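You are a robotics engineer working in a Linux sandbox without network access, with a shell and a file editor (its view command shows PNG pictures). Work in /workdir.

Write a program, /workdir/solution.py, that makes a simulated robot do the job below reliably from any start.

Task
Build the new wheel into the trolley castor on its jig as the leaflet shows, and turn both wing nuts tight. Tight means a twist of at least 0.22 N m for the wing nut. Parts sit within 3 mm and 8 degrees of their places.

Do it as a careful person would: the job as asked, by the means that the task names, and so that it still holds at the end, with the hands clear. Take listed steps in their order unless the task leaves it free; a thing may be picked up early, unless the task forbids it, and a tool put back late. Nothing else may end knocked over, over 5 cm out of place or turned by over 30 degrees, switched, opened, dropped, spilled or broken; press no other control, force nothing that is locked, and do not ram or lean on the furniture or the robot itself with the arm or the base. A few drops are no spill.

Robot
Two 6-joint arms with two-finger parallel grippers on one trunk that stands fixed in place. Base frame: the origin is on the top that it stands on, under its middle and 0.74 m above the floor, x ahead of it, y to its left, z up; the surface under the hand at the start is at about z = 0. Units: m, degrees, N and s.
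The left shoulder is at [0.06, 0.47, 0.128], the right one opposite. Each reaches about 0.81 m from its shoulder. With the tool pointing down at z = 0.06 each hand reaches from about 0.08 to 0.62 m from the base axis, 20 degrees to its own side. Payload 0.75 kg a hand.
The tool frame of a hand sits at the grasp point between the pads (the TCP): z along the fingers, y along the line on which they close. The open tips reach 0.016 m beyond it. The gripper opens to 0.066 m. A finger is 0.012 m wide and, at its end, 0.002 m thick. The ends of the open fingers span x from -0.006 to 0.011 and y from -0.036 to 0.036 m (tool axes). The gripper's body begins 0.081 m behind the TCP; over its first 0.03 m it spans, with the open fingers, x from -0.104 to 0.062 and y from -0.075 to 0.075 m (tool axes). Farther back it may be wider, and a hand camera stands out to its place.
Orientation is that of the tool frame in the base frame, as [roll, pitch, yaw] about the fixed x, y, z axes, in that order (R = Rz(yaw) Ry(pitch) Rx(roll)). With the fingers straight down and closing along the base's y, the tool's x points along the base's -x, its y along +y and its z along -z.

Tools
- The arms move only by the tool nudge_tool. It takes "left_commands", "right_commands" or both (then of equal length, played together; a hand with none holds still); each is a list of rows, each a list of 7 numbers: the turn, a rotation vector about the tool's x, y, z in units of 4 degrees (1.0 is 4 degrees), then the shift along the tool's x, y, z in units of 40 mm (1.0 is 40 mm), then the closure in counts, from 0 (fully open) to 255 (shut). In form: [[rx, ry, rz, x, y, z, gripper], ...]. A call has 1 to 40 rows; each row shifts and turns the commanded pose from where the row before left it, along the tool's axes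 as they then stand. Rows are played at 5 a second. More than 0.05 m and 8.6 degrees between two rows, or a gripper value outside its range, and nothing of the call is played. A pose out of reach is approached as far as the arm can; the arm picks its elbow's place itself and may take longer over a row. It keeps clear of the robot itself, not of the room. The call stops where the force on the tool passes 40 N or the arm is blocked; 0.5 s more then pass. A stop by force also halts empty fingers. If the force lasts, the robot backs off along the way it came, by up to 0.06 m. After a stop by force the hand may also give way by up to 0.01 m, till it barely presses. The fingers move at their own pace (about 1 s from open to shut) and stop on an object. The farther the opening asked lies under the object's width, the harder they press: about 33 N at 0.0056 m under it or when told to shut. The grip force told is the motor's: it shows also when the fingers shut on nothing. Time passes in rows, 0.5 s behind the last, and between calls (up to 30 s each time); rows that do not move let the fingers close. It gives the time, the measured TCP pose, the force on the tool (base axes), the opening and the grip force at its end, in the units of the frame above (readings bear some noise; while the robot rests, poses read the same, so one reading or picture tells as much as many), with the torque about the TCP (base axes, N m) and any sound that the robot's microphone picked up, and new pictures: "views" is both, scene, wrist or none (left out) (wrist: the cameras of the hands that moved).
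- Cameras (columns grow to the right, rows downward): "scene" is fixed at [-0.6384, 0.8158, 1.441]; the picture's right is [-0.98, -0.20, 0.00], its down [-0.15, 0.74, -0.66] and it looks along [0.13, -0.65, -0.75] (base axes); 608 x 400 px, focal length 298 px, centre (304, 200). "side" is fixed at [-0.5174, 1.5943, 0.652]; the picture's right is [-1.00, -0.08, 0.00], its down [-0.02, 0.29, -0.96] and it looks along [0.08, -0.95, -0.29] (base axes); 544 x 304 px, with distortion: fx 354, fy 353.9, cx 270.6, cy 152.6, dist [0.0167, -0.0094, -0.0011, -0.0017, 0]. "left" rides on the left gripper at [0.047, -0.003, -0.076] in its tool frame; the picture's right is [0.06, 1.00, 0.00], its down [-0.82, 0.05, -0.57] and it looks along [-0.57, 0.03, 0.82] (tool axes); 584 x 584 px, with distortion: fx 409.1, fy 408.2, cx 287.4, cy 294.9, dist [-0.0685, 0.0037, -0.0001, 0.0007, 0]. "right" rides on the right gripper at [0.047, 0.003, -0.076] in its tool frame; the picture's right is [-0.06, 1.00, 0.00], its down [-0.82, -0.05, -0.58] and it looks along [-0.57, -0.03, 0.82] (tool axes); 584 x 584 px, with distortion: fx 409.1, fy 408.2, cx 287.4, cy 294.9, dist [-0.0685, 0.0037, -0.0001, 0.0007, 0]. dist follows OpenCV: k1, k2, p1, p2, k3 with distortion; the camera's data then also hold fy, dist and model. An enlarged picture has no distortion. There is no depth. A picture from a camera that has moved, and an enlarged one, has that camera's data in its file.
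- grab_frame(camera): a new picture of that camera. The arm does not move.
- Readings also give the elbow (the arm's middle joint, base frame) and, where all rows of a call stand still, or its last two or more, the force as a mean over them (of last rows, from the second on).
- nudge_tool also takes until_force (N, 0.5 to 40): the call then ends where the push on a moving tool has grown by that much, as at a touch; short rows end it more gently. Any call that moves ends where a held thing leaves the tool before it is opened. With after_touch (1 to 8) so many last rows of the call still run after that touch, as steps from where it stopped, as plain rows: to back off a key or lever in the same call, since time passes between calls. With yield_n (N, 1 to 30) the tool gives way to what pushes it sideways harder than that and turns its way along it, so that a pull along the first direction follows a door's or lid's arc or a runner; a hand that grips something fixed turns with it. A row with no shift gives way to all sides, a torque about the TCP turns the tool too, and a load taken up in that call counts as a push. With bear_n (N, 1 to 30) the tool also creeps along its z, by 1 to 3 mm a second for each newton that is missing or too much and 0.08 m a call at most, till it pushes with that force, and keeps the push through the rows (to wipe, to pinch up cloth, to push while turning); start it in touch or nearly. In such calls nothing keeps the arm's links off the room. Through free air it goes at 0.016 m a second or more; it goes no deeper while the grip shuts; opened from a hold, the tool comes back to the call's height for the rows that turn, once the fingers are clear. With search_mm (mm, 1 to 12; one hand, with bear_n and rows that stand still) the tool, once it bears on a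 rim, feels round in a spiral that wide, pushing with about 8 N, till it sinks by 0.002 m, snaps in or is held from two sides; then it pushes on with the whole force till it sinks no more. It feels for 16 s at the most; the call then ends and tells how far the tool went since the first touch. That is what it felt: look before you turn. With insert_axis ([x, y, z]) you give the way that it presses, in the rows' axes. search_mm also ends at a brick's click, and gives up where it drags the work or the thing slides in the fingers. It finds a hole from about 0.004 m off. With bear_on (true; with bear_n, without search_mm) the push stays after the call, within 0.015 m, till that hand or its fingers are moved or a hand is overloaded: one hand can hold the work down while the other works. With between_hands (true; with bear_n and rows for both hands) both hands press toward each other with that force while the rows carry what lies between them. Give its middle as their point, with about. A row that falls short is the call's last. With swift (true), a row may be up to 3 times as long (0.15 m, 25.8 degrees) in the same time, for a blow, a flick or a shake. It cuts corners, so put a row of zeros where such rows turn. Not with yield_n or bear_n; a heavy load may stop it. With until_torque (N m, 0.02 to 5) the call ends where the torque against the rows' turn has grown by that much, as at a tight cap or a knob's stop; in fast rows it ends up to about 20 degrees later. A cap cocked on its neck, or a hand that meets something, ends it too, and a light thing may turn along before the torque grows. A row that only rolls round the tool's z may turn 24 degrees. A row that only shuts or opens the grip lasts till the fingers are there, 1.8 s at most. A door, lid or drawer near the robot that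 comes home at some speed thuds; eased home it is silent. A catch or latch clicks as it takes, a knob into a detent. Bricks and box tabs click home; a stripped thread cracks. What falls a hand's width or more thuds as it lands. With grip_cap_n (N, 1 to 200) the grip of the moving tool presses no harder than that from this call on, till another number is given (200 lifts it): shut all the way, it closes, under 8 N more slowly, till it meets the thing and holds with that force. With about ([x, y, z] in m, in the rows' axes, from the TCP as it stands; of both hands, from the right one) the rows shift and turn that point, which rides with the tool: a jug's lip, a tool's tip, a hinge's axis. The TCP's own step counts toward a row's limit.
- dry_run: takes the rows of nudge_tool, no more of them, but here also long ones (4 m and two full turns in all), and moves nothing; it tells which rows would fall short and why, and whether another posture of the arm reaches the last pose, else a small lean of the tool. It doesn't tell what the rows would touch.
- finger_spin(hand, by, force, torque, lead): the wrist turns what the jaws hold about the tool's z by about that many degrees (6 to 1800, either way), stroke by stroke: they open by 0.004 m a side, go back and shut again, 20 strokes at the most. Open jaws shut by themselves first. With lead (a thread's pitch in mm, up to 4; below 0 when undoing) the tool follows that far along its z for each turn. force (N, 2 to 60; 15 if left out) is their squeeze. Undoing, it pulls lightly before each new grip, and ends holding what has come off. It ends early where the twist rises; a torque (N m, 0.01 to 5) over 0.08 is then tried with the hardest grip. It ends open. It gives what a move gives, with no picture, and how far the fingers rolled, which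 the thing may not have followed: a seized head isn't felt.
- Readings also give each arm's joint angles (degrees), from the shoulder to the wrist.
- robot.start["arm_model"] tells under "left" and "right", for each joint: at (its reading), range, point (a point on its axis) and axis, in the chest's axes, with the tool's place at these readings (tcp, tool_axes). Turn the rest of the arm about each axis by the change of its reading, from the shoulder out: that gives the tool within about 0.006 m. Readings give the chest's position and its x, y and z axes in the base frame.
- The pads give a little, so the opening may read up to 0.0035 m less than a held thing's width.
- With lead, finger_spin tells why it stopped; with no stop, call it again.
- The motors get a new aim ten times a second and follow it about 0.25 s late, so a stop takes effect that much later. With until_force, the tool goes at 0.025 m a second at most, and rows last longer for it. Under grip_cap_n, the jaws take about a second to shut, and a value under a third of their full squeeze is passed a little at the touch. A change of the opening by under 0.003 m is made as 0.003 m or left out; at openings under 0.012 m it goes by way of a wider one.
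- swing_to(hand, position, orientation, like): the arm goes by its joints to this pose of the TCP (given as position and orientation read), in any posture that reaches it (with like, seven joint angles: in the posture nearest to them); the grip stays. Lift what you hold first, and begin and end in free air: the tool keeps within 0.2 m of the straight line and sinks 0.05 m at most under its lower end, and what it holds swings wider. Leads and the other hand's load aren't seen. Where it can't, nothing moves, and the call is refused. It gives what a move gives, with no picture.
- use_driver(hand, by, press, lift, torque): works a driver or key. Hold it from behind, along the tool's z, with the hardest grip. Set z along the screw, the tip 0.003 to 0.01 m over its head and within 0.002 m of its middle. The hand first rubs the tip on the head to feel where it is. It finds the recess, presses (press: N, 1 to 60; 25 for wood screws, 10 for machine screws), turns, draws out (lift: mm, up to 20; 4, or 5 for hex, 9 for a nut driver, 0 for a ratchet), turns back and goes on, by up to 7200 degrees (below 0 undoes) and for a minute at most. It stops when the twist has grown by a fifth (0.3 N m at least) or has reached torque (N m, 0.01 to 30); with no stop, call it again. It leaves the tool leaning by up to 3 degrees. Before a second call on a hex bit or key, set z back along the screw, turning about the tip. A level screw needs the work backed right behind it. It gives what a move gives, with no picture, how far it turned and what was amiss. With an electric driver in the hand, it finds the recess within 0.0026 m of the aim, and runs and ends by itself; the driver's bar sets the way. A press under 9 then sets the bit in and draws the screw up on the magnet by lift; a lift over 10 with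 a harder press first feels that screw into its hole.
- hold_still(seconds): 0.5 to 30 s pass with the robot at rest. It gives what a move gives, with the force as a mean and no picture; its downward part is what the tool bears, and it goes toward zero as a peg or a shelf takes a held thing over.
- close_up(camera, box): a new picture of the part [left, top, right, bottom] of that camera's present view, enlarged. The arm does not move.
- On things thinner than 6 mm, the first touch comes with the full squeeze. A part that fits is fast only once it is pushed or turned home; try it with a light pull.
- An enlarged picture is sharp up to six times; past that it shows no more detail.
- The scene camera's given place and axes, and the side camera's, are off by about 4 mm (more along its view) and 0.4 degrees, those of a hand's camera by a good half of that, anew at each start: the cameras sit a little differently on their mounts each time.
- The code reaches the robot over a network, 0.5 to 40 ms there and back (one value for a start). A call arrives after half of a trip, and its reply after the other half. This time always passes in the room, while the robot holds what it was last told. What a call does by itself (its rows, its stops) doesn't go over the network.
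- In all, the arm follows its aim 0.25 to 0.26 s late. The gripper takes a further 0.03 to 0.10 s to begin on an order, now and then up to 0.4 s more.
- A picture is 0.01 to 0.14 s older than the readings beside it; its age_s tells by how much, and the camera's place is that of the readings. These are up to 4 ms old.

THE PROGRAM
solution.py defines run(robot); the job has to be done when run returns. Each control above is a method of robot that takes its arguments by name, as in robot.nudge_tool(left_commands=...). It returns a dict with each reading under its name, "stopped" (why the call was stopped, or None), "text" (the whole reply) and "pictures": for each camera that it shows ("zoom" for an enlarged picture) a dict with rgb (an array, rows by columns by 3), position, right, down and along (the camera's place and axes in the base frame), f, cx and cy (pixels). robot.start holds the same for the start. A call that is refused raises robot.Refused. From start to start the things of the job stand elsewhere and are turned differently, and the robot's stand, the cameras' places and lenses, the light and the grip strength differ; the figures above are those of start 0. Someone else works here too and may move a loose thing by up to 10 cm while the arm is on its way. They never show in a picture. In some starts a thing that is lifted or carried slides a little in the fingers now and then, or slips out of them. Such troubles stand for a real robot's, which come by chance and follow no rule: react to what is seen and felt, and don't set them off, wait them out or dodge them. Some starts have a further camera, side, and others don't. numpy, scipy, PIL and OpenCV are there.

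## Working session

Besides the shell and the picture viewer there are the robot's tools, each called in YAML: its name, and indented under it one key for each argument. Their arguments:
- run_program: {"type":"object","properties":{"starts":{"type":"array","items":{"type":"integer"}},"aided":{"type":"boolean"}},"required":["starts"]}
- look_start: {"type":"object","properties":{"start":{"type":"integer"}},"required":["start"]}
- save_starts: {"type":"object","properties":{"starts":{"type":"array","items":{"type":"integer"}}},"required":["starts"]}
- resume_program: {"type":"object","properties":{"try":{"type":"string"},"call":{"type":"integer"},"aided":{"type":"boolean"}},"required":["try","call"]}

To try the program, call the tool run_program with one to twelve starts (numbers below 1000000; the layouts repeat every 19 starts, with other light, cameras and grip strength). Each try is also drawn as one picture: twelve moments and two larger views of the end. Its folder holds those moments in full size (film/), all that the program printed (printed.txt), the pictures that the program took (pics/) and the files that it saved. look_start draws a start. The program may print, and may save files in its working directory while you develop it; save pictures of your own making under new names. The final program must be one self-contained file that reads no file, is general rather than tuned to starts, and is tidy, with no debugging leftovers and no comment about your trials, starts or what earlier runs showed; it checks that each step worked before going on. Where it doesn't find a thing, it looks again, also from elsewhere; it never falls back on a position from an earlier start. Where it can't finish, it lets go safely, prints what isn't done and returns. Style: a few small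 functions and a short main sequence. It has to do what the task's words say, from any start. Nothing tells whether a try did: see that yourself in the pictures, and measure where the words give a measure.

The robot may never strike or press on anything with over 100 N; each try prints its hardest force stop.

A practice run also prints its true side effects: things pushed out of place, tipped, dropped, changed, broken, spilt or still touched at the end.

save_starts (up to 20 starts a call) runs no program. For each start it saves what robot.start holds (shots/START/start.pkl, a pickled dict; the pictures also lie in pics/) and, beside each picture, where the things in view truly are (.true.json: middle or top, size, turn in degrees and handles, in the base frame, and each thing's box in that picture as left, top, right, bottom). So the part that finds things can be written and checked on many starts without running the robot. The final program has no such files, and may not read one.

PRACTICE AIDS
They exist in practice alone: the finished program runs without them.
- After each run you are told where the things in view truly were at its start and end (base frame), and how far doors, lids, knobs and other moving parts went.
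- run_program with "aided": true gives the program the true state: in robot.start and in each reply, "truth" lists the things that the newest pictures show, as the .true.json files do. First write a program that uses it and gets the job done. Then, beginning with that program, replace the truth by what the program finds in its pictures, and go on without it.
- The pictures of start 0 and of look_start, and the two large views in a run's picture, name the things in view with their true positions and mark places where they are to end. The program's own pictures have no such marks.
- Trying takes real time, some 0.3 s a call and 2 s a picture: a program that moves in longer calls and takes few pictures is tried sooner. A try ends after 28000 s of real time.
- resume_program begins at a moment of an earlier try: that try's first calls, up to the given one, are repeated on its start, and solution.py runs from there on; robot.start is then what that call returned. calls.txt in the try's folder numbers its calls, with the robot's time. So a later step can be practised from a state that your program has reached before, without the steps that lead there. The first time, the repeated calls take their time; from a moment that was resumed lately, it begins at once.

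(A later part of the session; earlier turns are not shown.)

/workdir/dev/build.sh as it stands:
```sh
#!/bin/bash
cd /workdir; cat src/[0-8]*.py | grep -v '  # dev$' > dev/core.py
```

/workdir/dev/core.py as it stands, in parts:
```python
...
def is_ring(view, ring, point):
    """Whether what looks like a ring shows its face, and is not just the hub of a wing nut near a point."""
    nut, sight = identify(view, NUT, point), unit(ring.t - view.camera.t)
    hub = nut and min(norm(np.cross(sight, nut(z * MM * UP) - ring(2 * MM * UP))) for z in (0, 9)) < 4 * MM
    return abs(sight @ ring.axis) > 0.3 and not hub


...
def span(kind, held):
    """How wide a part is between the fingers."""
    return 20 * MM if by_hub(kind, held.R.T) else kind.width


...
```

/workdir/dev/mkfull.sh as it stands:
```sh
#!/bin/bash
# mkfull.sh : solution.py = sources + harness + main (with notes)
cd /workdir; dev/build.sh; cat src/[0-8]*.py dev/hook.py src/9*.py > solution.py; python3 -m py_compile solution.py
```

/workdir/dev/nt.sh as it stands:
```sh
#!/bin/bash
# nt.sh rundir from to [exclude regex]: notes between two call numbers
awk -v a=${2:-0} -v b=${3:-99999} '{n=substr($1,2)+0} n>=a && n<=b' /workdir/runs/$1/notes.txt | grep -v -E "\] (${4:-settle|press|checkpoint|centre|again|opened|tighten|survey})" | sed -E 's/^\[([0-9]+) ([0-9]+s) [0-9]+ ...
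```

```bash
cd /workdir; dev/nt.sh 039_start122 0 99999 "settle|press|checkpoint|centre|again|opened|tighten|stroke|survey|identify|tip" | head -40
```

```text
921 ===== nut 
924 jig shift=[0.53,-0.49,-0.03,0.63,-0.4,0.1] at=[229.6,47.3,-0.0] tilt=0.7 sup=1.00/100
931 inspect nut n002 at=[225.9,-31.6,14.5] tilt=120.9 sup=0.79/123
931 hindrance mm=0
931 grip arm=left ready=False lean=120.88
934 spot at=[80.0,200.0,0.0] room=74.36
937 free nut n004 at=[226.0,-31.6,12.9] tilt=120.9 sup=0.85/129
946 gripped opening=12.0 force=33.2
965 inspect nut n005
970 inspect nut n006
977 inspect nut n008 at=[50.2,206.8,12.6] tilt=120.7 sup=0.72/113
978 hindrance mm=0
978 grip arm=left ready=False lean=82.69
978 spot at=[56.0,196.0,0.0] room=99.94
982 free nut n009 at=[49.4,206.6,11.9] tilt=120.7 sup=0.79/125
989 gripped opening=36.5 force=33.1
1011 inspect nut n010 at=[55.1,195.9,0.6] tilt=0.5 sup=0.83/108
1012 hindrance mm=0
1012 grip arm=left ready=True lean=0.0
1014 free nut n011 at=[55.6,195.8,0.3] tilt=0.0 sup=0.74/111
1024 gripped opening=36.5 force=33.1
1029 free nut n012 at=[247.3,21.5,94.0] tilt=0.7 sup=0.73/99
1029 held shift=[0.77,0.26,-0.53,0.0,0.01,-0.02] support=0.73
1045 placed nut n015 high=8.24 at=[238.9,43.3,76.2] tilt=1.2 sup=0.88/134
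1073 placed nut n017 high=6.62 at=[239.3,44.0,74.6] tilt=2.1 sup=0.86/121
1106 placed nut n019 high=2.77 at=[239.1,43.5,70.8] tilt=0.8 sup=0.75/105
1134 STOPPED why=stopped in row 22 (left hand): the torque grew by the amount asked; the commanded pose is now the measured one
1159 placed nut n021 high=0.42 at=[239.1,44.0,68.4] tilt=1.9 sup=0.89/125
```

```bash
cd /workdir
dev/mkfull.sh; rm -rf /tmp/src_040; cp -r src /tmp/src_040
```

```text
(no output)
```

run_program:
  starts: [128,129,131,132,133,134,135,136,137,138,139,142]
  aided: true

```text
start 128: the program ran to its end; ended at 1374 s after 981 calls; force stops 0; side effects: none; picture: runs/040_start128/film.png
truly, at the start (base frame, m): castor fork middle [0.276, -0.023, 0.041], turned -153.0 degrees; thread guard middle [0.283, 0.301, 0.019], turned 84.0 degrees; thread guard middle [0.273, 0.211, 0.019], turned 84.0 degrees; ball bearing middle [0.375, 0.31, 0.02], turned 84.0 degrees; ball bearing middle [0.36, 0.181, 0.02], turned 84.0 degrees; brass spacer middle [0.326, 0.18, 0.014], turned -83.0 degrees; new trolley wheel middle [0.306, -0.215, 0.027], turned 84.0 degrees; fork side plate middle [0.287, -0.334, 0.026], turned -6.0 degrees; wing nut middle [0.159, -0.231, 0.01], turned -175.0 degrees; castor leaflet middle [0.516, -0.017, 0.133], turned -98.0 degrees; hub parts board middle [0.323, 0.251, 0.01], turned -96.0 degrees; wheel board middle [0.27, -0.267, 0.01], turned -96.0 degrees
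truly, at the end (base frame, m): castor fork middle [0.276, -0.023, 0.041], turned -153.0 degrees; thread guard middle [0.33, 0.004, 0.027], turned 1.0 degrees; thread guard middle [0.329, 0.005, 0.059], turned -26.0 degrees; ball bearing middle [0.329, 0.005, 0.052], turned -30.0 degrees; ball bearing middle [0.33, 0.004, 0.033], turned 124.0 degrees; new trolley wheel middle [0.329, 0.004, 0.043], turned 80.0 degrees; fork side plate middle [0.3, -0.011, 0.069], turned -153.0 degrees; flat washer middle [0.267, -0.026, 0.067], turned 66.0 degrees; flat washer middle [0.33, 0.004, 0.066], turned 63.0 degrees; wing nut middle [0.33, 0.004, 0.077], turned -168.0 degrees; wing nut middle [0.267, -0.027, 0.078], turned 99.0 degrees; wheel board middle [0.27, -0.267, 0.01], turned -96.0 degrees; hub parts board middle [0.321, 0.252, 0.01], turned -96.0 degrees; small bathroom cleaner bottle middle [0.337, 0.445, -0.229], turned 174.0 degrees
The castor is built and both wing nuts are tight.

start 129: the program ran to its end; ended at 1063 s after 828 calls; force stops 0; side effects: none; picture: runs/040_start129/film.png
truly, at the start (base frame, m): castor fork middle [0.276, 0.016, 0.041], turned -59.0 degrees; thread guard middle [0.273, 0.316, 0.019], turned 85.0 degrees; thread guard middle [0.265, 0.227, 0.019], turned 85.0 degrees; ball bearing middle [0.365, 0.328, 0.02], turned 85.0 degrees; ball bearing middle [0.353, 0.198, 0.02], turned 85.0 degrees; brass spacer middle [0.326, 0.343, 0.014], turned -74.0 degrees; new trolley wheel middle [0.302, -0.196, 0.027], turned 84.0 degrees; fork side plate middle [0.286, -0.315, 0.026], turned -6.0 degrees; wing nut middle [0.189, -0.153, 0.018], turned 154.0 degrees; wheel board middle [0.267, -0.248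, 0.01], turned -96.0 degrees; hub parts board middle [0.314, 0.267, 0.01], turned -95.0 degrees; castor leaflet middle [0.511, -0.029, 0.133], turned -97.0 degrees
truly, at the end (base frame, m): castor fork middle [0.276, 0.016, 0.041], turned -60.0 degrees; thread guard middle [0.245, 0.067, 0.059], turned 84.0 degrees; thread guard middle [0.246, 0.068, 0.027], turned 82.0 degrees; new trolley wheel middle [0.246, 0.068, 0.043], turned 144.0 degrees; fork side plate middle [0.262, 0.04, 0.069], turned -59.0 degrees; flat washer middle [0.281, 0.008, 0.067], turned 131.0 degrees; flat washer middle [0.246, 0.068, 0.066], turned 70.0 degrees; wing nut middle [0.281, 0.007, 0.078], turned -78.0 degrees; wing nut middle [0.246, 0.068, 0.077], turned 30.0 degrees; wheel board middle [0.267, -0.248, 0.01], turned -95.0 degrees; hub parts board middle [0.313, 0.269, 0.01], turned -96.0 degrees
The castor is built and both wing nuts are tight.

start 131: the program ran to its end; ended at 1232 s after 937 calls; force stops 0; side effects: none; picture: runs/040_start131/film.png
truly, at the start (base frame, m): castor fork middle [0.152, 0.046, 0.041], turned 83.0 degrees; thread guard middle [0.171, 0.324, 0.019], turned 91.0 degrees; thread guard middle [0.172, 0.234, 0.019], turned 91.0 degrees; ball bearing middle [0.261, 0.345, 0.02], turned 91.0 degrees; ball bearing middle [0.262, 0.215, 0.02], turned 91.0 degrees; brass spacer middle [0.312, 0.294, 0.007], turned -92.0 degrees; new trolley wheel middle [0.256, -0.185, 0.027], turned 91.0 degrees; fork side plate middle [0.252, -0.305, 0.026], turned 1.0 degrees; flat washer middle [0.166, -0.146, 0.017], turned 91.0 degrees; wing nut middle [0.112, -0.311, 0.007], turned -85.0 degrees; wing nut middle [0.095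, -0.207, 0.01], turned -153.0 degrees; wheel board middle [0.227, -0.24, 0.01], turned -89.0 degrees; castor leaflet middle [0.458, 0.022, 0.133], turned -89.0 degrees; hub parts board middle [0.216, 0.28, 0.01], turned -89.0 degrees
truly, at the end (base frame, m): castor fork middle [0.152, 0.046, 0.041], turned 83.0 degrees; thread guard middle [0.145, -0.013, 0.059], turned -23.0 degrees; thread guard middle [0.144, -0.013, 0.027], turned 39.0 degrees; new trolley wheel middle [0.144, -0.013, 0.043], turned 69.0 degrees; fork side plate middle [0.149, 0.018, 0.069], turned 83.0 degrees; flat washer middle [0.153, 0.056, 0.067], turned 89.0 degrees; flat washer middle [0.144, -0.014, 0.066], turned 117.0 degrees; wing nut middle [0.153, 0.056, 0.078], turned 94.0 degrees; wing nut middle [0.144, -0.013, 0.077], turned 113.0 degrees; hub parts board middle [0.215, 0.282, 0.01], turned -89.0 degrees; wheel board middle [0.227, -0.24, 0.01], turned -89.0 degrees; castor leaflet middle [0.458, 0.022, 0.133], turned -89.0 degrees
Trying again: the brass spacer is no longer where it was
The castor is built and both wing nuts are tight.

start 132: the program ran to its end; ended at 1078 s after 848 calls; force stops 0; side effects: none; picture: runs/040_start132/film.png
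truly, at the start (base frame, m): castor fork middle [0.252, 0.021, 0.041], turned 29.0 degrees; thread guard middle [0.239, 0.327, 0.019], turned 96.0 degrees; thread guard middle [0.249, 0.238, 0.019], turned 96.0 degrees; ball bearing middle [0.327, 0.357, 0.02], turned 96.0 degrees; ball bearing middle [0.341, 0.227, 0.02], turned 96.0 degrees; brass spacer middle [0.321, 0.262, 0.014], turned 10.0 degrees; new trolley wheel middle [0.272, -0.192, 0.025], turned 8.0 degrees; fork side plate middle [0.295, -0.301, 0.026], turned -2.0 degrees; wheel board middle [0.272, -0.235, 0.01], turned -92.0 degrees; castor leaflet middle [0.502, 0.022, 0.133], turned -92.0 degrees; hub parts board middle [0.289, 0.287, 0.01], turned -84.0 degrees
truly, at the end (base frame, m): castor fork middle [0.252, 0.021, 0.041], turned 29.0 degrees; thread guard middle [0.199, -0.008, 0.059], turned -40.0 degrees; thread guard middle [0.199, -0.008, 0.027], turned -7.0 degrees; new trolley wheel middle [0.199, -0.008, 0.043], turned -8.0 degrees; fork side plate middle [0.228, 0.008, 0.069], turned 28.0 degrees; flat washer middle [0.261, 0.025, 0.067], turned 72.0 degrees; flat washer middle [0.199, -0.008, 0.066], turned 0.0 degrees; wing nut middle [0.261, 0.025, 0.078], turned 104.0 degrees; wing nut middle [0.199, -0.008, 0.077], turned -16.0 degrees; hub parts board middle [0.287, 0.288, 0.01], turned -84.0 degrees; wheel board middle [0.272, -0.235, 0.01], turned -92.0 degrees
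The castor is built and both wing nuts are tight.

start 133: the program ran to its end; ended at 1189 s after 882 calls; force stops 0; side effects: none; picture: runs/040_start133/film.png
truly, at the start (base frame, m): castor fork middle [0.273, 0.055, 0.041], turned 137.0 degrees; thread guard middle [0.235, 0.331, 0.019], turned 88.0 degrees; thread guard middle [0.233, 0.241, 0.019], turned 88.0 degrees; ball bearing middle [0.326, 0.348, 0.02], turned 88.0 degrees; ball bearing middle [0.322, 0.218, 0.02], turned 88.0 degrees; brass spacer middle [0.383, 0.388, 0.007], turned -61.0 degrees; new trolley wheel middle [0.321, -0.183, 0.027], turned 91.0 degrees; fork side plate middle [0.318, -0.303, 0.026], turned 1.0 degrees; wing nut middle [0.159, -0.205, 0.01], turned -60.0 degrees; wing nut middle [0.148, -0.314, 0.01], turned 101.0 degrees; castor leaflet middle [0.513, 0.035, 0.133], turned -88.0 degrees; wheel board middle [0.292, -0.239, 0.01], turned -89.0 degrees; hub parts board middle [0.279, 0.285, 0.01], turned -92.0 degrees
truly, at the end (base frame, m): castor fork middle [0.273, 0.055, 0.041], turned 137.0 degrees; thread guard middle [0.317, 0.015, 0.059], turned 0.0 degrees; thread guard middle [0.317, 0.015, 0.027], turned 69.0 degrees; new trolley wheel middle [0.317, 0.014, 0.043], turned 154.0 degrees; fork side plate middle [0.293, 0.037, 0.069], turned 137.0 degrees; flat washer middle [0.267, 0.063, 0.067], turned 156.0 degrees; flat washer middle [0.317, 0.014, 0.066], turned 81.0 degrees; wing nut middle [0.317, 0.014, 0.077], turned 32.0 degrees; wing nut middle [0.266, 0.062, 0.078], turned -15.0 degrees; hub parts board middle [0.278, 0.286, 0.01], turned -92.0 degrees; wheel board middle [0.292, -0.239, 0.01], turned -89.0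 degrees
The castor is built and both wing nuts are tight.

start 134: the program ran to its end; ended at 1094 s after 839 calls; force stops 0; side effects: none; picture: runs/040_start134/film.png
truly, at the start (base frame, m): castor fork middle [0.253, -0.038, 0.041], turned -153.0 degrees; thread guard middle [0.229, 0.251, 0.019], turned 92.0 degrees; thread guard middle [0.233, 0.161, 0.019], turned 92.0 degrees; ball bearing middle [0.318, 0.275, 0.02], turned 92.0 degrees; ball bearing middle [0.324, 0.145, 0.02], turned 92.0 degrees; new trolley wheel middle [0.301, -0.245, 0.027], turned 89.0 degrees; fork side plate middle [0.295, -0.365, 0.026], turned -1.0 degrees; castor leaflet middle [0.502, -0.028, 0.133], turned -91.0 degrees; hub parts board middle [0.276, 0.208, 0.01], turned -88.0 degrees; wheel board middle [0.271, -0.3, 0.01], turned -91.0 degrees
truly, at the end (base frame, m): castor fork middle [0.253, -0.037, 0.041], turned -153.0 degrees; thread guard middle [0.306, -0.01, 0.059], turned -2.0 degrees; ball bearing middle [0.306, -0.01, 0.052], turned -15.0 degrees; new trolley wheel middle [0.306, -0.011, 0.043], turned 66.0 degrees; fork side plate middle [0.277, -0.024, 0.069], turned -153.0 degrees; flat washer middle [0.244, -0.042, 0.067], turned 77.0 degrees; flat washer middle [0.307, -0.01, 0.066], turned 83.0 degrees; wing nut middle [0.306, -0.01, 0.077], turned -33.0 degrees; wing nut middle [0.244, -0.042, 0.078], turned 113.0 degrees; wheel board middle [0.27, -0.3, 0.01], turned -91.0 degrees; hub parts board middle [0.276, 0.208, 0.01], turned -88.0 degrees
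The castor is built and both wing nuts are tight.

start 135: the program ran to its end; ended at 1209 s after 974 calls; force stops 0; side effects: none; picture: runs/040_start135/film.png
truly, at the start (base frame, m): castor fork middle [0.21, 0.028, 0.041], turned 77.0 degrees; thread guard middle [0.178, 0.308, 0.019], turned 96.0 degrees; thread guard middle [0.188, 0.219, 0.019], turned 96.0 degrees; new trolley wheel middle [0.31, -0.191, 0.027], turned 96.0 degrees; fork side plate middle [0.318, -0.311, 0.026], turned 6.0 degrees; castor leaflet middle [0.486, 0.029, 0.133], turned -86.0 degrees; hub parts board middle [0.228, 0.268, 0.01], turned -84.0 degrees; wheel board middle [0.286, -0.248, 0.01], turned -84.0 degrees
truly, at the end (base frame, m): castor fork middle [0.21, 0.028, 0.041], turned 77.0 degrees; thread guard middle [0.196, -0.03, 0.059], turned -10.0 degrees; thread guard middle [0.196, -0.03, 0.027], turned 40.0 degrees; new trolley wheel middle [0.196, -0.03, 0.043], turned 112.0 degrees; fork side plate middle [0.204, 0.001, 0.069], turned 77.0 degrees; flat washer middle [0.213, 0.037, 0.067], turned 113.0 degrees; flat washer middle [0.196, -0.03, 0.066], turned 114.0 degrees; wing nut middle [0.213, 0.038, 0.078], turned -61.0 degrees; wing nut middle [0.196, -0.03, 0.077], turned 167.0 degrees; hub parts board middle [0.225, 0.271, 0.01], turned -84.0 degrees; wheel board middle [0.286, -0.248, 0.01], turned -84.0 degrees
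Trying again: the brass spacer is no longer where it was
The castor is built and both wing nuts are tight.

start 136: the program ran to its end; ended at 1101 s after 815 calls; force stops 0; side effects: none; picture: runs/040_start136/film.png
truly, at the start (base frame, m): castor fork middle [0.275, 0.05, 0.041], turned 40.0 degrees; thread guard middle [0.239, 0.342, 0.019], turned 100.0 degrees; thread guard middle [0.255, 0.254, 0.019], turned 100.0 degrees; ball bearing middle [0.324, 0.378, 0.02], turned 100.0 degrees; ball bearing middle [0.347, 0.25, 0.02], turned 100.0 degrees; brass spacer middle [0.366, 0.366, 0.014], turned -78.0 degrees; new trolley wheel middle [0.305, -0.162, 0.027], turned 89.0 degrees; fork side plate middle [0.298, -0.282, 0.026], turned -1.0 degrees; flat washer middle [0.216, -0.121, 0.017], turned 89.0 degrees; flat washer middle [0.215, -0.176, 0.017], turned 89.0 degrees; wing nut middle [0.132, -0.334, 0.01], turned -174.0 degrees; wing nut middle [0.168, -0.295, 0.011], turned 176.0 degrees; castor leaflet middle [0.504, 0.054, 0.133], turned -91.0 degrees; hub parts board middle [0.291, 0.306, 0.01], turned -80.0 degrees; wheel board middle [0.274, -0.217, 0.01], turned -91.0 degrees
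truly, at the end (base frame, m): castor fork middle [0.275, 0.05, 0.041], turned 40.0 degrees; thread guard middle [0.229, 0.012, 0.059], turned -24.0 degrees; thread guard middle [0.229, 0.012, 0.027], turned 9.0 degrees; new trolley wheel middle [0.229, 0.012, 0.043], turned 83.0 degrees; fork side plate middle [0.253, 0.033, 0.069], turned 40.0 degrees; flat washer middle [0.228, 0.012, 0.066], turned 88.0 degrees; flat washer middle [0.283, 0.056, 0.067], turned 89.0 degrees; wing nut middle [0.283, 0.057, 0.078], turned 159.0 degrees; wing nut middle [0.229, 0.012, 0.077], turned 159.0 degrees; hub parts board middle [0.291, 0.306, 0.01], turned -80.0 degrees; wheel board middle [0.274, -0.217, 0.01], turned -91.0 degrees
The castor is built and both wing nuts are tight.

start 137: the program ran to its end; ended at 1293 s after 918 calls; force stops 0; side effects: none; picture: runs/040_start137/film.png
truly, at the start (base frame, m): castor fork middle [0.241, 0.092, 0.041], turned -150.0 degrees; thread guard middle [0.211, 0.37, 0.019], turned 91.0 degrees; thread guard middle [0.214, 0.28, 0.019], turned 91.0 degrees; ball bearing middle [0.301, 0.392, 0.02], turned 91.0 degrees; ball bearing middle [0.304, 0.262, 0.02], turned 91.0 degrees; brass spacer middle [0.276, 0.315, 0.014], turned 69.0 degrees; new trolley wheel middle [0.303, -0.138, 0.027], turned 91.0 degrees; fork side plate middle [0.301, -0.258, 0.026], turned 1.0 degrees; wing nut middle [0.159, -0.118, 0.01], turned 7.0 degrees; wing nut middle [0.161, -0.195, 0.01], turned 9.0 degrees; castor leaflet middle [0.491, 0.173, 0.133], turned -86.0 degrees; wheel board middle [0.275, -0.193, 0.01], turned -89.0 degrees; hub parts board middle [0.257, 0.326, 0.01], turned -89.0 degrees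; small dish liquid bottle middle [0.383, -0.128, -0.171], turned 41.0 degrees; small toilet gel bottle middle [0.298, -0.13, -0.171], turned -69.0 degrees; small floor cleaner bottle middle [0.468, -0.126, -0.171], turned -124.0 degrees
truly, at the end (base frame, m): castor fork middle [0.241, 0.092, 0.041], turned -150.0 degrees; thread guard middle [0.293, 0.122, 0.059], turned 149.0 degrees; new trolley wheel middle [0.293, 0.122, 0.043], turned -44.0 degrees; fork side plate middle [0.264, 0.106, 0.069], turned -149.0 degrees; flat washer middle [0.232, 0.088, 0.067], turned 161.0 degrees; flat washer middle [0.292, 0.122, 0.066], turned -164.0 degrees; wing nut middle [0.232, 0.087, 0.078], turned 162.0 degrees; wing nut middle [0.293, 0.122, 0.077], turned -150.0 degrees; hub parts board middle [0.255, 0.329, 0.01], turned -89.0 degrees; wheel board middle [0.275, -0.193, 0.01], turned -89.0 degrees; castor leaflet middle [0.491, 0.173, 0.133], turned -86.0 degrees; shelf divider middle [0.237, 0.319, -0.214], turned -89.0 degrees; small floor cleaner bottle middle [0.3, -0.226, -0.171], turned -14.0 degrees; special offer card middle [0.314, 0.27, -0.203], turned -89.0 degrees; small bathroom cleaner bottle middle [0.246, 0.521, -0.229], turned -179.0 degrees; shelf divider middle [0.239, 0.217, -0.214], turned -89.0 degrees
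The castor is built and both wing nuts are tight.

start 138: the program ran to its end; ended at 1134 s after 865 calls; force stops 0; side effects: none; picture: runs/040_start138/film.png
truly, at the start (base frame, m): castor fork middle [0.209, 0.03, 0.041], turned -138.0 degrees; thread guard middle [0.163, 0.288, 0.019], turned 95.0 degrees; thread guard middle [0.171, 0.198, 0.019], turned 95.0 degrees; ball bearing middle [0.262, 0.186, 0.02], turned 95.0 degrees; brass spacer middle [0.299, 0.178, 0.014], turned -91.0 degrees; new trolley wheel middle [0.287, -0.213, 0.027], turned 95.0 degrees; fork side plate middle [0.293, -0.333, 0.026], turned 5.0 degrees; castor leaflet middle [0.456, 0.047, 0.133], turned -89.0 degrees; wheel board middle [0.262, -0.271, 0.01], turned -85.0 degrees; hub parts board middle [0.212, 0.247, 0.01], turned -85.0 degrees
truly, at the end (base frame, m): castor fork middle [0.209, 0.03, 0.041], turned -138.0 degrees; thread guard middle [0.254, 0.071, 0.027], turned 101.0 degrees; thread guard middle [0.254, 0.07, 0.059], turned 106.0 degrees; new trolley wheel middle [0.254, 0.07, 0.043], turned 108.0 degrees; fork side plate middle [0.23, 0.049, 0.069], turned -139.0 degrees; flat washer middle [0.201, 0.024, 0.067], turned 93.0 degrees; flat washer middle [0.254, 0.07, 0.066], turned 32.0 degrees; wing nut middle [0.254, 0.071, 0.077], turned 27.0 degrees; wing nut middle [0.202, 0.024, 0.078], turned 143.0 degrees; wheel board middle [0.262, -0.271, 0.01], turned -85.0 degrees; hub parts board middle [0.211, 0.248, 0.01], turned -85.0 degrees; castor leaflet middle [0.456, 0.047, 0.133], turned -89.0 degrees
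The castor is built and both wing nuts are tight.

start 139: the program ran to its end; ended at 1294 s after 993 calls; force stops 0; side effects: none; picture: runs/040_start139/film.png
truly, at the start (base frame, m): castor fork middle [0.224, 0.156, 0.041], turned -175.0 degrees; thread guard middle [0.217, 0.362, 0.019], turned 94.0 degrees; thread guard middle [0.223, 0.272, 0.019], turned 94.0 degrees; ball bearing middle [0.305, 0.388, 0.02], turned 94.0 degrees; ball bearing middle [0.314, 0.259, 0.02], turned 94.0 degrees; brass spacer middle [0.35, 0.43, 0.007], turned -27.0 degrees; new trolley wheel middle [0.31, -0.177, 0.025], turned -5.0 degrees; fork side plate middle [0.335, -0.261, 0.026], turned 4.0 degrees; wing nut middle [0.198, -0.352, 0.01], turned 40.0 degrees; wing nut middle [0.17, -0.201, 0.01], turned -60.0 degrees; castor leaflet middle [0.504, 0.015, 0.133], turned -83.0 degrees; wheel board middle [0.305, -0.198, 0.01], turned -86.0 degrees; hub parts board middle [0.265, 0.32, 0.01], turned -86.0 degrees
truly, at the end (base frame, m): castor fork middle [0.224, 0.156, 0.041], turned -175.0 degrees; thread guard middle [0.284, 0.162, 0.027], turned 61.0 degrees; thread guard middle [0.284, 0.162, 0.059], turned 123.0 degrees; new trolley wheel middle [0.284, 0.161, 0.043], turned 0.0 degrees; fork side plate middle [0.251, 0.158, 0.069], turned -175.0 degrees; flat washer middle [0.214, 0.155, 0.067], turned 60.0 degrees; flat washer middle [0.284, 0.161, 0.066], turned 158.0 degrees; wing nut middle [0.214, 0.155, 0.078], turned 166.0 degrees; wing nut middle [0.284, 0.162, 0.077], turned -145.0 degrees; hub parts board middle [0.265, 0.321, 0.01], turned -86.0 degrees; wheel board middle [0.305, -0.198, 0.01], turned -86.0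 degrees
The castor is built and both wing nuts are tight.

start 142: the program ran to its end; ended at 1135 s after 889 calls; force stops 0; side effects: none; picture: runs/040_start142/film.png
truly, at the start (base frame, m): castor fork middle [0.228, -0.007, 0.041], turned -86.0 degrees; thread guard middle [0.189, 0.271, 0.019], turned 95.0 degrees; thread guard middle [0.197, 0.182, 0.019], turned 95.0 degrees; ball bearing middle [0.277, 0.299, 0.02], turned 95.0 degrees; ball bearing middle [0.288, 0.169, 0.02], turned 95.0 degrees; brass spacer middle [0.321, 0.229, 0.014], turned -168.0 degrees; new trolley wheel middle [0.309, -0.217, 0.027], turned 94.0 degrees; fork side plate middle [0.312, -0.337, 0.026], turned 4.0 degrees; wheel board middle [0.283, -0.274, 0.01], turned -86.0 degrees; castor leaflet middle [0.485, 0.01, 0.133], turned -89.0 degrees; hub parts board middle [0.238, 0.23, 0.01], turned -85.0 degrees
truly, at the end (base frame, m): castor fork middle [0.228, -0.007, 0.041], turned -86.0 degrees; thread guard middle [0.224, 0.053, 0.027], turned 54.0 degrees; thread guard middle [0.224, 0.052, 0.059], turned 7.0 degrees; ball bearing middle [0.224, 0.052, 0.052], turned 54.0 degrees; ball bearing middle [0.224, 0.052, 0.033], turned 170.0 degrees; brass spacer middle [0.224, 0.053, 0.043], turned -144.0 degrees; new trolley wheel middle [0.224, 0.053, 0.043], turned 115.0 degrees; fork side plate middle [0.226, 0.021, 0.069], turned -86.0 degrees; flat washer middle [0.229, -0.017, 0.067], turned 50.0 degrees; flat washer middle [0.224, 0.053, 0.066], turned 41.0 degrees; wing nut middle [0.224, 0.053, 0.077], turned 139.0 degrees; wing nut middle [0.229, -0.017, 0.078], turned -59.0 degrees; wheel board middle [0.283, -0.274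, 0.01], turned -86.0 degrees; hub parts board middle [0.238, 0.23, 0.01], turned -85.0 degrees
The castor is built and both wing nuts are tight.
```

```bash
cd /workdir; cd dev; cat tq.py; for r in 40:133 36:114; do python3 tq.py $r | cut -c1-420; done
```

```text
"""tq.py RUN: torque against the nut's true turn"""
from dv import *
ev=events(sys.argv[1]); n=0; out=''; acc={}; last={}; fork=None
for e in ev:
    if e[0]!='call': continue
    n+=1; r=e[2]
    if e[1][0]!='nudge_tool': continue
    h='right' if 'right_commands' in e[1][1] else 'left'
    p=np.array(r[h+'_position'])
    for t in r.get('truth') or []:
        if t['name']=='castor fork':
            k=(tuple(t['centre'][:2]),t['yaw'])
            if k!=fork and fork: out+=f' FORK{k}'
            fork=k
    ts=[t for t in r.get('truth') or [] if 'nut' in t['name'] and 0.07<t['centre'][2]<0.0865 and norm((t['centre']-p)[:2])<0.03]
    if not ts: continue
    t=ts[0]; key=[k for k in acc if norm(np.subtract(k,t['centre'][:2]))<0.03]
    if not key: key=[tuple(t['centre'][:2])]; acc[key[0]]=0; last[key[0]]=t['yaw']; out+=f"\nnut {t['centre']} {h}:"
    k=key[0]; acc[k]+=(last[k]-t['yaw']+60)%360-60; last[k]=t['yaw']
    tq=r[h+'_wrist_torque'][2]
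    if tq>0.12: out+=f" {acc[k]-2160:.0f}:{tq:.2f}"
print(out)

nut [0.306, 0.019, 0.086] right: -17:0.15 -16:0.22 -14:0.24 -12:0.26 -10:0.30 -9:0.30 -6:0.29 -5:0.38 -3:0.37 -1:0.34 1:0.38 1:0.72
nut [0.266, 0.062, 0.085] left: -9:0.18 -7:0.18 -5:0.19 -3:0.18 -1:0.17 1:0.17 2:0.18 4:0.20 6:0.22 8:0.20 10:0.21 12:0.20 13:0.28 15:0.29 17:0.30 19:0.34 21:0.36 23:0.35 24:0.42 26:0.44 28:0.43 30:0.44 31:0.57 33:0.42 34:0.52 36:0.45 37:0.52 38:0.47 40:0.59 41:0.60 41:0.59 42:0.61 43:0.61 44:0.70 45:0.58 46:0.65 47:0.72

nut [0.317, 0.014, 0.086] right: -5:0.22 -3:0.20 -1:0.22 0:0.24 2:0.29 4:0.28 6:0.33 8:0.31 10:0.34 11:0.34 12:0.60 12:0.77
nut [0.266, 0.061, 0.086] left: -11:0.16 -7:0.17 -5:0.18 -3:0.20 -1:0.17 1:0.24 3:0.23 5:0.24 7:0.24 9:0.26 11:0.26 13:0.28 14:0.30 16:0.30 18:0.32 20:0.31 22:0.33 24:0.36 26:0.38 27:0.39 29:0.36 31:0.43 33:0.44 35:0.50 36:0.43 37:0.55 38:0.56 39:0.55 40:0.55 41:0.56 43:0.52 44:0.56 44:0.59 45:0.62 46:0.66 46:0.67 47:0.74
```

```bash
cd /workdir/dev; for s in 128 129 131 132 134 135 136 137 138 139 142; do echo -n "$s "; python3 tq.py 40:$s | grep nut | awk '{printf "%s ... %s %s %s %s %s | ", $6, $(NF-6), $(NF-4), $(NF-2), $(NF-1), $NF}'; echo; done
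```

```text
128 348:0.19 ... 355:0.32 358:0.35 362:0.35 363:0.49 363:0.74 | -10:0.15 ... 41:0.60 43:0.65 46:0.48 47:0.65 48:0.72 | 
129 -15:0.16 ... -7:0.29 -3:0.28 0:0.43 0:0.61 0:0.75 | -7:0.13 ... 46:0.62 FORK((0.276, -60.0) 48:0.70 49:0.71 | 
131 -15:0.19 ... -7:0.30 -4:0.35 0:0.36 0:0.53 0:0.72 | 3:0.17 ... 43:0.59 45:0.64 47:0.65 48:0.68 49:0.71 | 
132 -15:0.18 ... -6:0.32 -2:0.30 0:0.51 0:0.68 0:0.83 | -16:0.13 ... 42:0.62 44:0.67 44:0.67 45:0.68 46:0.73 | 
134 -19:0.17 ... 0:0.60 0:0.65 FORK((0.253, -0.038), -153.0) | -2:0.13 ... 44:0.59 46:0.65 48:0.70 49:0.65 49:0.76 | 
135 -14:0.17 ... -7:0.29 -3:0.31 0:0.34 1:0.59 1:0.71 | -5:0.19 ... 42:0.54 44:0.63 45:0.63 46:0.69 47:0.72 | 
136 -8:0.32 ... -8:0.32 -5:0.31 0:0.34 0:0.58 0:0.76 | -6:0.13 ... 41:0.57 43:0.62 44:0.67 45:0.68 46:0.71 | 
137 -16:0.18 ... -9:0.29 -5:0.36 -1:0.32 0:0.45 0:0.73 | -8:0.15 ... 43:0.60 44:0.60 46:0.69 47:0.69 48:0.73 | 
138 -16:0.20 ... -9:0.27 -5:0.33 -2:0.37 0:0.42 0:0.71 | -11:0.15 ... 45:0.58 46:0.65 48:0.67 49:0.70 50:0.73 | 
139 -17:0.13 ... -7:0.27 -3:0.29 1:0.41 1:0.64 1:0.80 | -5:0.14 ... 45:0.69 47:0.63 49:0.60 50:0.66 51:0.73 | 
142 -20:0.13 ... -8:0.30 -4:0.36 -1:0.33 0:0.50 0:0.71 | -9:0.17 ... 43:0.60 44:0.60 47:0.62 47:0.64 48:0.73 | 
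```

```bash
cd /workdir; cat src/20_view.py src/30_jig.py; sed -n '90,200p' src/50_calib.py
```

```text
# ---------------------------------------------------------------- pictures

# Two convex bodies that cover a finger and its carriage (mm, tool axes, y from the pad outward).
FINGER_BODIES = (
    [(9.5, 0, 15.7), (-0.9, 0, 15.7), (9.5, 2, 15.7), (-25, 6, -50), (22, 30, -50), (22, 1, -50)],
    [(32, 2, -50), (32, 50, -50), (20, 2, -62), (20, 50, -62), (0, 3, -50)])


class View:
    """A picture, freed of distortion, and the pose of its camera.

    `warmth` and `green` tell how much a pixel's colour differs from `neutral`, that of the table.
    """

    def __init__(self, picture, camera, neutral=(0.0, 0.0)):
        rgb = picture["rgb"]
        self.camera = camera
        self.focal = np.array([picture["f"], picture.get("fy", picture["f"])])
        self.centre = np.array([picture["cx"], picture["cy"]], float)
        if "dist" in picture:
            K = np.array([[self.focal[0], 0, self.centre[0]], [0, self.focal[1], self.centre[1]], [0, 0, 1]])
            rgb = cv2.undistort(rgb, K, np.array(picture["dist"], float))
        self.rgb = cv2.GaussianBlur(rgb.astype(np.float32), (0, 0), 0.8)
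        self.tone = np.sqrt(self.rgb / max(np.percentile(self.rgb, 80), 40) + 0.03)
        red, green, blue = np.log(self.rgb + 6).transpose(2, 0, 1)
        self.warmth, self.green = red - blue - float(neutral[0]), green - (red + blue) / 2 - float(neutral[1])
        self.free = np.zeros(rgb.shape[:2], np.uint8)
        self.free[3:-3, 3:-3] = 1

    def pixels(self, points):
        local = (np.asarray(points) - self.camera.t) @ self.camera.R
        return local[..., :2] / np.maximum(local[..., 2:], 0.005) * self.focal + self.centre

    def rays(self, pixels):
        flat = (np.asarray(pixels, float) - self.centre) / self.focal
        return np.concatenate([flat, np.ones(flat.shape[:-1] + (1,))], -1) @ self.camera.R.T

    def on_plane(self, pixels, z):
        rays = self.rays(pixels)
        return self.camera.t + rays * (z - self.camera.t[2]) / np.minimum(rays[..., 2:], -1e-3)

    def scale(self, point):
        """Pixels per metre at a point."""
        return self.focal[0] / max((point - self.camera.t) @ self.camera.axis, 0.02)

    def hide(self, points, margin=1.0 * MM):
        """Leave out what the convex body round these points covers."""
        hull = cv2.convexHull(np.clip(self.pixels(points), -2e4, 2e4).round().astype(np.int32))
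        cv2.fillConvexPoly(self.free, hull, 0)
        cv2.polylines(self.free, [hull], True, 0, int(2 * margin * self.scale(points[0])) + 2)

    def hide_fingers(self, tool, opening):
        for side in (-1, 1):
            for body in FINGER_BODIES:
                self.hide(tool((np.array(body) * MM + [0, opening / 2, 0]) * [1, side, 1]))

    def sample(self, image, pixels):
        pixels = np.asarray(pixels, np.float32)
        return cv2.remap(image, pixels[..., 0], pixels[..., 1], cv2.INTER_LINEAR)

    def shows(self, points):
        return self.sample(self.free, self.pixels(points).reshape(-1, 1, 2))[:, 0] > 0


def plan_grid(centre, half, step):
    """Points of a level square round a centre: rows go along x, columns along y."""
    ticks = np.arange(-round(half / step), round(half / step) + 1) * step
    return np.stack(np.meshgrid(ticks, ticks, [0.0], indexing="ij"), -1)[:, :, 0] + centre


# ---------------------------------------------------------------- outlines and their fit
# An outline is a function of the eye's place in a thing's own frame. It returns the edges seen
# from there as rows of point and tangent, in mm.

def line(a, b, count=None):
    a, b = np.array(a, float), np.array(b, float)
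    count = count or max(3, round(norm(b - a) / 3))
    points = a + (b - a) * (np.arange(count)[:, None] + 0.5) / count
    return np.hstack([points, np.tile(unit(b - a), (count, 1))])


def circle(radius, z, x=0.0, count=None, facing=None, span=360.0):
    """A level circle, or that arc of it which faces a direction."""
    count = count or int(np.clip(radius * 5, 24, 72) * span / 360) + 1
    angles = np.radians((np.arange(count) + 0.5) / count * span - span / 2 + (0 if facing is None else heading(facing)))
    c, s, zero = np.cos(angles), np.sin(angles), np.zeros(count)
    return np.stack([x + radius * c, radius * s, z + zero, -s, c, zero], 1)


def flanks(radius, low, high, eye, x=0.0, count=6):
    """The two lines along which an upright cylinder's wall turns out of sight."""
    to_eye = eye[:2] - [x, 0]
    spread = np.degrees(np.arccos(min(radius / norm(to_eye), 0.9)))
    feet = [radius * about(UP, heading(to_eye) + side * spread)[:, 0] + [x, 0, 0] for side in (-1, 1)]
    return np.vstack([line(foot + low * UP, foot + high * UP, count) for foot in feet])


def slab(corners, low, high, eye):
    """The level part of the silhouette of an upright prism; its corners go anticlockwise."""
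    edges = []
    for a, b in zip(corners, np.roll(corners, -1, 0)):
        faces_eye = (b[1] - a[1]) * (eye[0] - a[0]) - (b[0] - a[0]) * (eye[1] - a[1]) > 0
        z = low if faces_eye else high
        edges.append(line([*a, z], [*b, z])[1:-1])
    return np.vstack(edges)


def rectangle(x0, x1, half_width):
    return np.array([(x0, -half_width), (x1, -half_width), (x1, half_width), (x0, half_width)], float)


def edge_offsets(view, pixels, normals, reach, image=None):
    """Along each normal: where the best edge lies, and how strong it is.

    With an image of one channel, only edges count at which that channel falls along the normal.
    """
    steps = np.arange(-np.ceil(reach) - 2, np.ceil(reach) + 2.1, 0.5)
    scan = pixels[:, None] + steps[:, None] * normals[:, None]
    across = normals[:, None, ::-1] * [1.2, -1.2]
    profile = sum(view.sample(view.tone if image is None else image, scan + k * across) for k in (-1, 0, 1)) / 3
    slope = profile[:, :-4] - profile[:, 4:]
    if image is None:
        slope = np.linalg.norm(slope, axis=2)
    before, middle, after = slope[:, :-2], slope[:, 1:-1], slope[:, 2:]
    steps = steps[3:-3]
    peaks = (middle >= before) & (middle > after) & (view.sample(view.free, scan[:, 3:-3]) > 0)
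    merit = np.where(peaks, np.sqrt(np.maximum(middle, 0)) * (1 - 0.6 * (steps / (reach + 1)) ** 2), 0)
    best = np.arange(len(pixels)), merit.argmax(1)
    bend = np.minimum(before[best] - 2 * middle[best] + after[best], -1e-6)
    return steps[best[1]] + 0.25 * (before[best] - after[best]) / bend, middle[best] * (merit[best] > 0)


def match_edges(view, outline, pose, reach, image=None):
    """The outline's points in sight, their normals in the picture, and the edges found there."""
    edges = outline(pose.inverse()(view.camera.t) / MM) * MM
    edges = edges[view.shows(pose(edges[:, :3]))]
    if len(edges) == 0:
        return np.zeros((0, 3)), np.zeros((0, 2)), np.zeros((0, 2)), np.zeros(0), np.zeros(0)
    pixels = view.pixels(pose(edges[:, :3]))
    normals = unit(view.pixels(pose(edges[:, :3] + 0.1 * edges[:, 3:])) - pixels)[:, ::-1] * [-1, 1]
    offsets, strength = edge_offsets(view, pixels, normals, reach, image)
    return edges[:, :3], normals, pixels + offsets[:, None] * normals, offsets, strength


def fit(views, outline, pose, reaches, doubt, images=None):
    """Move a pose till its outline lies on the edges that the views show.

    reaches: how far to look for edges in each round (mm). doubt: how far off the given pose may
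    be, as three shifts (mm) and three turns (degrees). The result also carries `support`, the
    share of the outline in sight that lies on an edge, and `seen`, the number of such points.
    """
    first, prior = pose, np.diag(1 / (np.array(doubt) * ([MM] * 3 + [np.pi / 180] * 3)) ** 2)
    for reach in reaches:
        spans = [max(reach * MM * view.scale(pose.t), 1.5) for view in views]
        matches = [match_edges(view, outline, pose, span, images and images[i])
                   for i, (view, span) in enumerate(zip(views, spans))]
        for _ in range(4):
            hessian, gradient = prior.copy(), prior @ pose.step_to(first)
            for view, span, (points, normals, found, _, strength) in zip(views, spans, matches):
                placed = pose(points)
                miss = ((found - view.pixels(placed)) * normals).sum(1)
                by_shift = np.stack([((view.pixels(placed + 1e-5 * axis) - view.pixels(placed)) * normals).sum(1)
                                     for axis in np.eye(3)], 1) / 1e-5
                jacobian = np.hstack([by_shift, np.cross(placed - pose.t, by_shift)])
                width = max(span / 3, 0.5)
                weight = np.clip(strength / 0.06 - 0.3, 0, 1) / (1 + (miss / width) ** 2) / (2 * width) ** 2
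                hessian += jacobian.T @ (weight[:, None] * jacobian)
                gradient += jacobian.T @ (weight * miss)
            pose = pose.nudged(np.linalg.solve(hessian, gradient))
    hits = []
    for i, view in enumerate(views):
        near = max(0.2 * MM * view.scale(pose.t), 0.8)
        _, _, _, offsets, strength = match_edges(view, outline, pose, 2 * near, images and images[i])
        hits += list((np.abs(offsets) < near) & (strength > 0.03))
    pose.seen, pose.support = int(np.sum(hits)), float(np.sum(hits) / max(len(hits), 12))
    pose.information = hessian - prior
    return pose


def match(view, outline, poses, half, step):
    """Shift each pose level by up to `half` to where its outline fits best; the best `score` comes first."""
    centre = np.mean([pose.t for pose in poses], 0)
    stencils = []
    for pose in poses:
        edges = outline(pose.inverse()(view.camera.t) / MM) * MM
        points, ahead = (view.on_plane(view.pixels(pose(edges[:, :3] + k * edges[:, 3:])), centre[2]) for k in (0, 0.1))
        stencils.append((np.round((points - centre)[:, :2] / step).astype(int), unit((ahead - points)[:, :2])))
    rim, size = max(np.abs(cells).max() for cells, _ in stencils), 2 * round(half / step) + 1
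    pixels = view.pixels(plan_grid(centre, (size // 2 + rim) * step, step))
    spread = 0.5 * step * view.scale(centre)
    plan = view.sample(cv2.GaussianBlur(view.tone, (0, 0), spread) if spread > 0.8 else view.tone, pixels)
    gx, gy = (cv2.Sobel(plan, cv2.CV_32F, 1 - axis, axis) / 8 for axis in (1, 0))
    power = (gx * gx + gy * gy).sum(2) + 0.012 ** 2
    free = cv2.erode(view.sample(view.free, pixels), np.ones((3, 3)))
    across, slant = (gy * gy - gx * gx).sum(2) / power * free, (-2 * gx * gy).sum(2) / power * free
    found = []
    for pose, (cells, tangents) in zip(poses, stencils):
        score = np.zeros((size, size), np.float32)
        for (i, j), (c, s) in zip(cells + rim, tangents.tolist()):
            score += (c * c - s * s) * across[i:i + size, j:j + size] + 2 * c * s * slant[i:i + size, j:j + size]
        at = np.unravel_index(score.argmax(), score.shape)
        found.append(pose.moved(np.r_[np.array(at) - size // 2, 0] * step))
        found[-1].score = score[at] / len(cells)
    return sorted(found, key=lambda pose: -pose.score)


# ---------------------------------------------------------------- the jig

AXLE, STUD, TIP = -60.0, 10.0, 82.0     # the two pins' places along the jig, and their height (mm)

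# Blocks that cover the jig with its fork, and the side plate once it is on: x from and to, y from and to, top (mm).
JIG_BLOCKS = [(-110, 110, -50, 50, 12), (-78, 22, -18, 18, 24), (0, 22, -18, 18, 62), (22, 42, -12, 31, 62),
              (42, 68, -3, 37, 56), (52, 64, 25, 37, 62)] + [(x - 4, x + 4, -4, 4, TIP) for x in (AXLE, STUD)]
PLATE_BLOCKS = [(-78, 23, -18, 18, 65.5), (-36, -14, -8, 8, 74)]


def on_jig(x, z, yaw=0.0):
    """A level pose over the jig's middle line, in the jig's frame (mm)."""
    return flat_pose((x * MM, 0, z * MM), yaw)


def jig_base(eye):
    return slab(rectangle(-109.7, 109.7, 49.7), 0.3, 12.0, eye)


def jig_outline(eye):
    edges = [jig_base(eye), circle(3, TIP, AXLE), circle(3, TIP, STUD)]
    edges.append(line((-69, -17.8, 22.2 if eye[1] < -18 else 24), (-20, -17.8, 22.2 if eye[1] < -18 else 24)))
    edges.append(line((-69, 17.8, 22.2 if eye[1] > 18 else 24), (-20, 17.8, 22.2 if eye[1] > 18 else 24)))
    if np.hypot(eye[0] - AXLE, eye[1]) > 40:
        edges.append(flanks(3.87, 40, 64, eye, AXLE))
    return np.vstack(edges)


def blueness(view):
    return np.clip(-view.warmth, 0.15, 0.6) * 1.6


def jig_guess(view):
    """Where a blue slab of the jig's size lies best in the view."""
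    step = 4 * MM
    grid = plan_grid(np.array([0.25, view.camera.t[1], 12 * MM]), 0.32, step)
    pixels = view.pixels(grid)
    blue = view.sample(view.free * ((view.warmth < -0.42) * 2 - 1).astype(np.float32), pixels)
    spots = plan_grid(np.zeros(3), 0.14, step) / MM
    best = (0, None)
    for yaw in range(0, 180, 4):
        x, y, _ = np.abs(spots @ about(UP, yaw)).transpose(2, 0, 1)
        beyond = np.maximum(x - 110, y - 50)
        pattern = (beyond < -2) * ((y > 22) | (x > 85)) * 1.0 - 0.7 * (beyond > 4) * (beyond < 20)
        score = cv2.filter2D(blue, -1, pattern.astype(np.float32), borderType=cv2.BORDER_CONSTANT)
        at = np.unravel_index(score.argmax(), score.shape)
        if score[at] > best[0]:
            best = (score[at], flat_pose(grid[at] * [1, 1, 0], yaw))
    return best[1]


def fit_jig(view, pose):
    pose = fit([view], jig_base, pose, (14, 9, 5, 2.5), (20, 20, 10, 5, 5, 10), [blueness(view)])
    return fit([view], jig_outline, pose, (2.5, 1.5, 0.8, 0.5), (8, 8, 5, 3, 3, 3))



def adjust(arms, sightings, jig):
    """Fit the joints' offsets, the cameras' mounts and the jig's place to all sightings of the jig."""
    doubt = np.r_[np.radians([1.5, 1, 1, 4, 2, 3]), [0.25 * MM] * 3, np.radians([0.2] * 3)]

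    def unpack(values):
        bodies = {}
        for arm, own in zip(arms, values[3:].reshape(-1, 12) * doubt):
            bodies[arm] = own[:6], Pose(t=PAD + own[6:9]) @ Pose(turn(own[9:])) @ Pose(t=-PAD) @ arm.first_mount
        return flat_pose(jig.t * [1, 1, 0] + [values[0] * MM, values[1] * MM, 0], jig.yaw + values[2]), bodies

    def misses(values):
        place, bodies = unpack(values)
        rows = [values[3:]]
        for arm, angles, seen, weight in sightings:
            offsets, mount = bodies[arm]
            rows.append(weight @ place.step_to(arm.chain(angles + offsets)[0] @ mount @ seen))
        return np.concatenate(rows)

    values = least_squares(misses, np.zeros(3 + 12 * len(arms))).x
    jig, bodies = unpack(least_squares(misses, values, loss="soft_l1", f_scale=2).x)
    for arm in arms:
        arm.offsets, arm.mount = bodies[arm]
    return jig


def glimpse_jig(arm, y):
    """About where the jig stands, by a look at the table's middle; or None."""
    spot = np.array([0.24, arm.side * y, 0.02])
    travel(arm, lifted(arm, viewpoint(arm, spot, 0.30, hand_axes(outward(arm, spot)), 27), SAFE))
    return jig_guess(arm.look())


def gauging_poses(arm, jig):
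    """Tool poses that show the jig with the joints at angles as unlike as may be."""
    spot = jig([0, 0, 0.02])
    inward = unit((arm.shoulder - spot) * [1, 1, 0])
    for yaw, pitch, roll in ((0, 0, 0), (-60, 5, 0), (0, 0, 15), (60, 5, 0), (130, 5, 0), (0, 0, -15), (0, -10, 0)):
        pose = viewpoint(arm, spot, 0.235, hand_axes(outward(arm, spot) - arm.side * yaw, pitch, roll))
        options = [pose.moved(inward * step) for step in (0, 0.03, 0.06, 0.09)]
        yield from [pose for pose in options if arm.posture(pose) is not None][:1]


def get_bearings(arms):
    """Find the jig, and learn from several views of it where each arm truly is."""
    noise = np.diag(np.r_[[0.25 * MM] * 3, np.radians([0.08] * 3)] ** 2)
    sightings, jig = [], None

    def add_sighting(arm, standpoint):
        travel(arm, standpoint)
        pose = sight_jig(arm, jig)
        if pose is None:
            return jig
        spread = np.linalg.inv(pose.information + np.eye(6)) + noise
        weight = np.linalg.cholesky(np.linalg.inv(spread)).T
        sightings.append((arm, arm.angles, (arm.tool @ arm.mount).inverse() @ pose, weight))
        return adjust(arms, sightings, jig or pose)

    for arm in arms:
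        park(arm)
        if not arm.find_mount():
            travel(arm, arm.tool.moved([0.08, 0, 0]))
            arm.find_mount()
        arm.first_mount = arm.mount
    for y, arm in product((0.0, 0.14), arms):
        if sum(sighting[0] is arm for sighting in sightings) < 2:
            place = jig or glimpse_jig(arm, y)
            for standpoint in gauging_poses(arm, place) if place else ():
                jig = add_sighting(arm, standpoint)
            park(arm)
    if jig is None:
        raise Trouble("the jig was not found")
    note("bearings", seen=[s[0].name[0] for s in sightings])  # dev
    return jig
```

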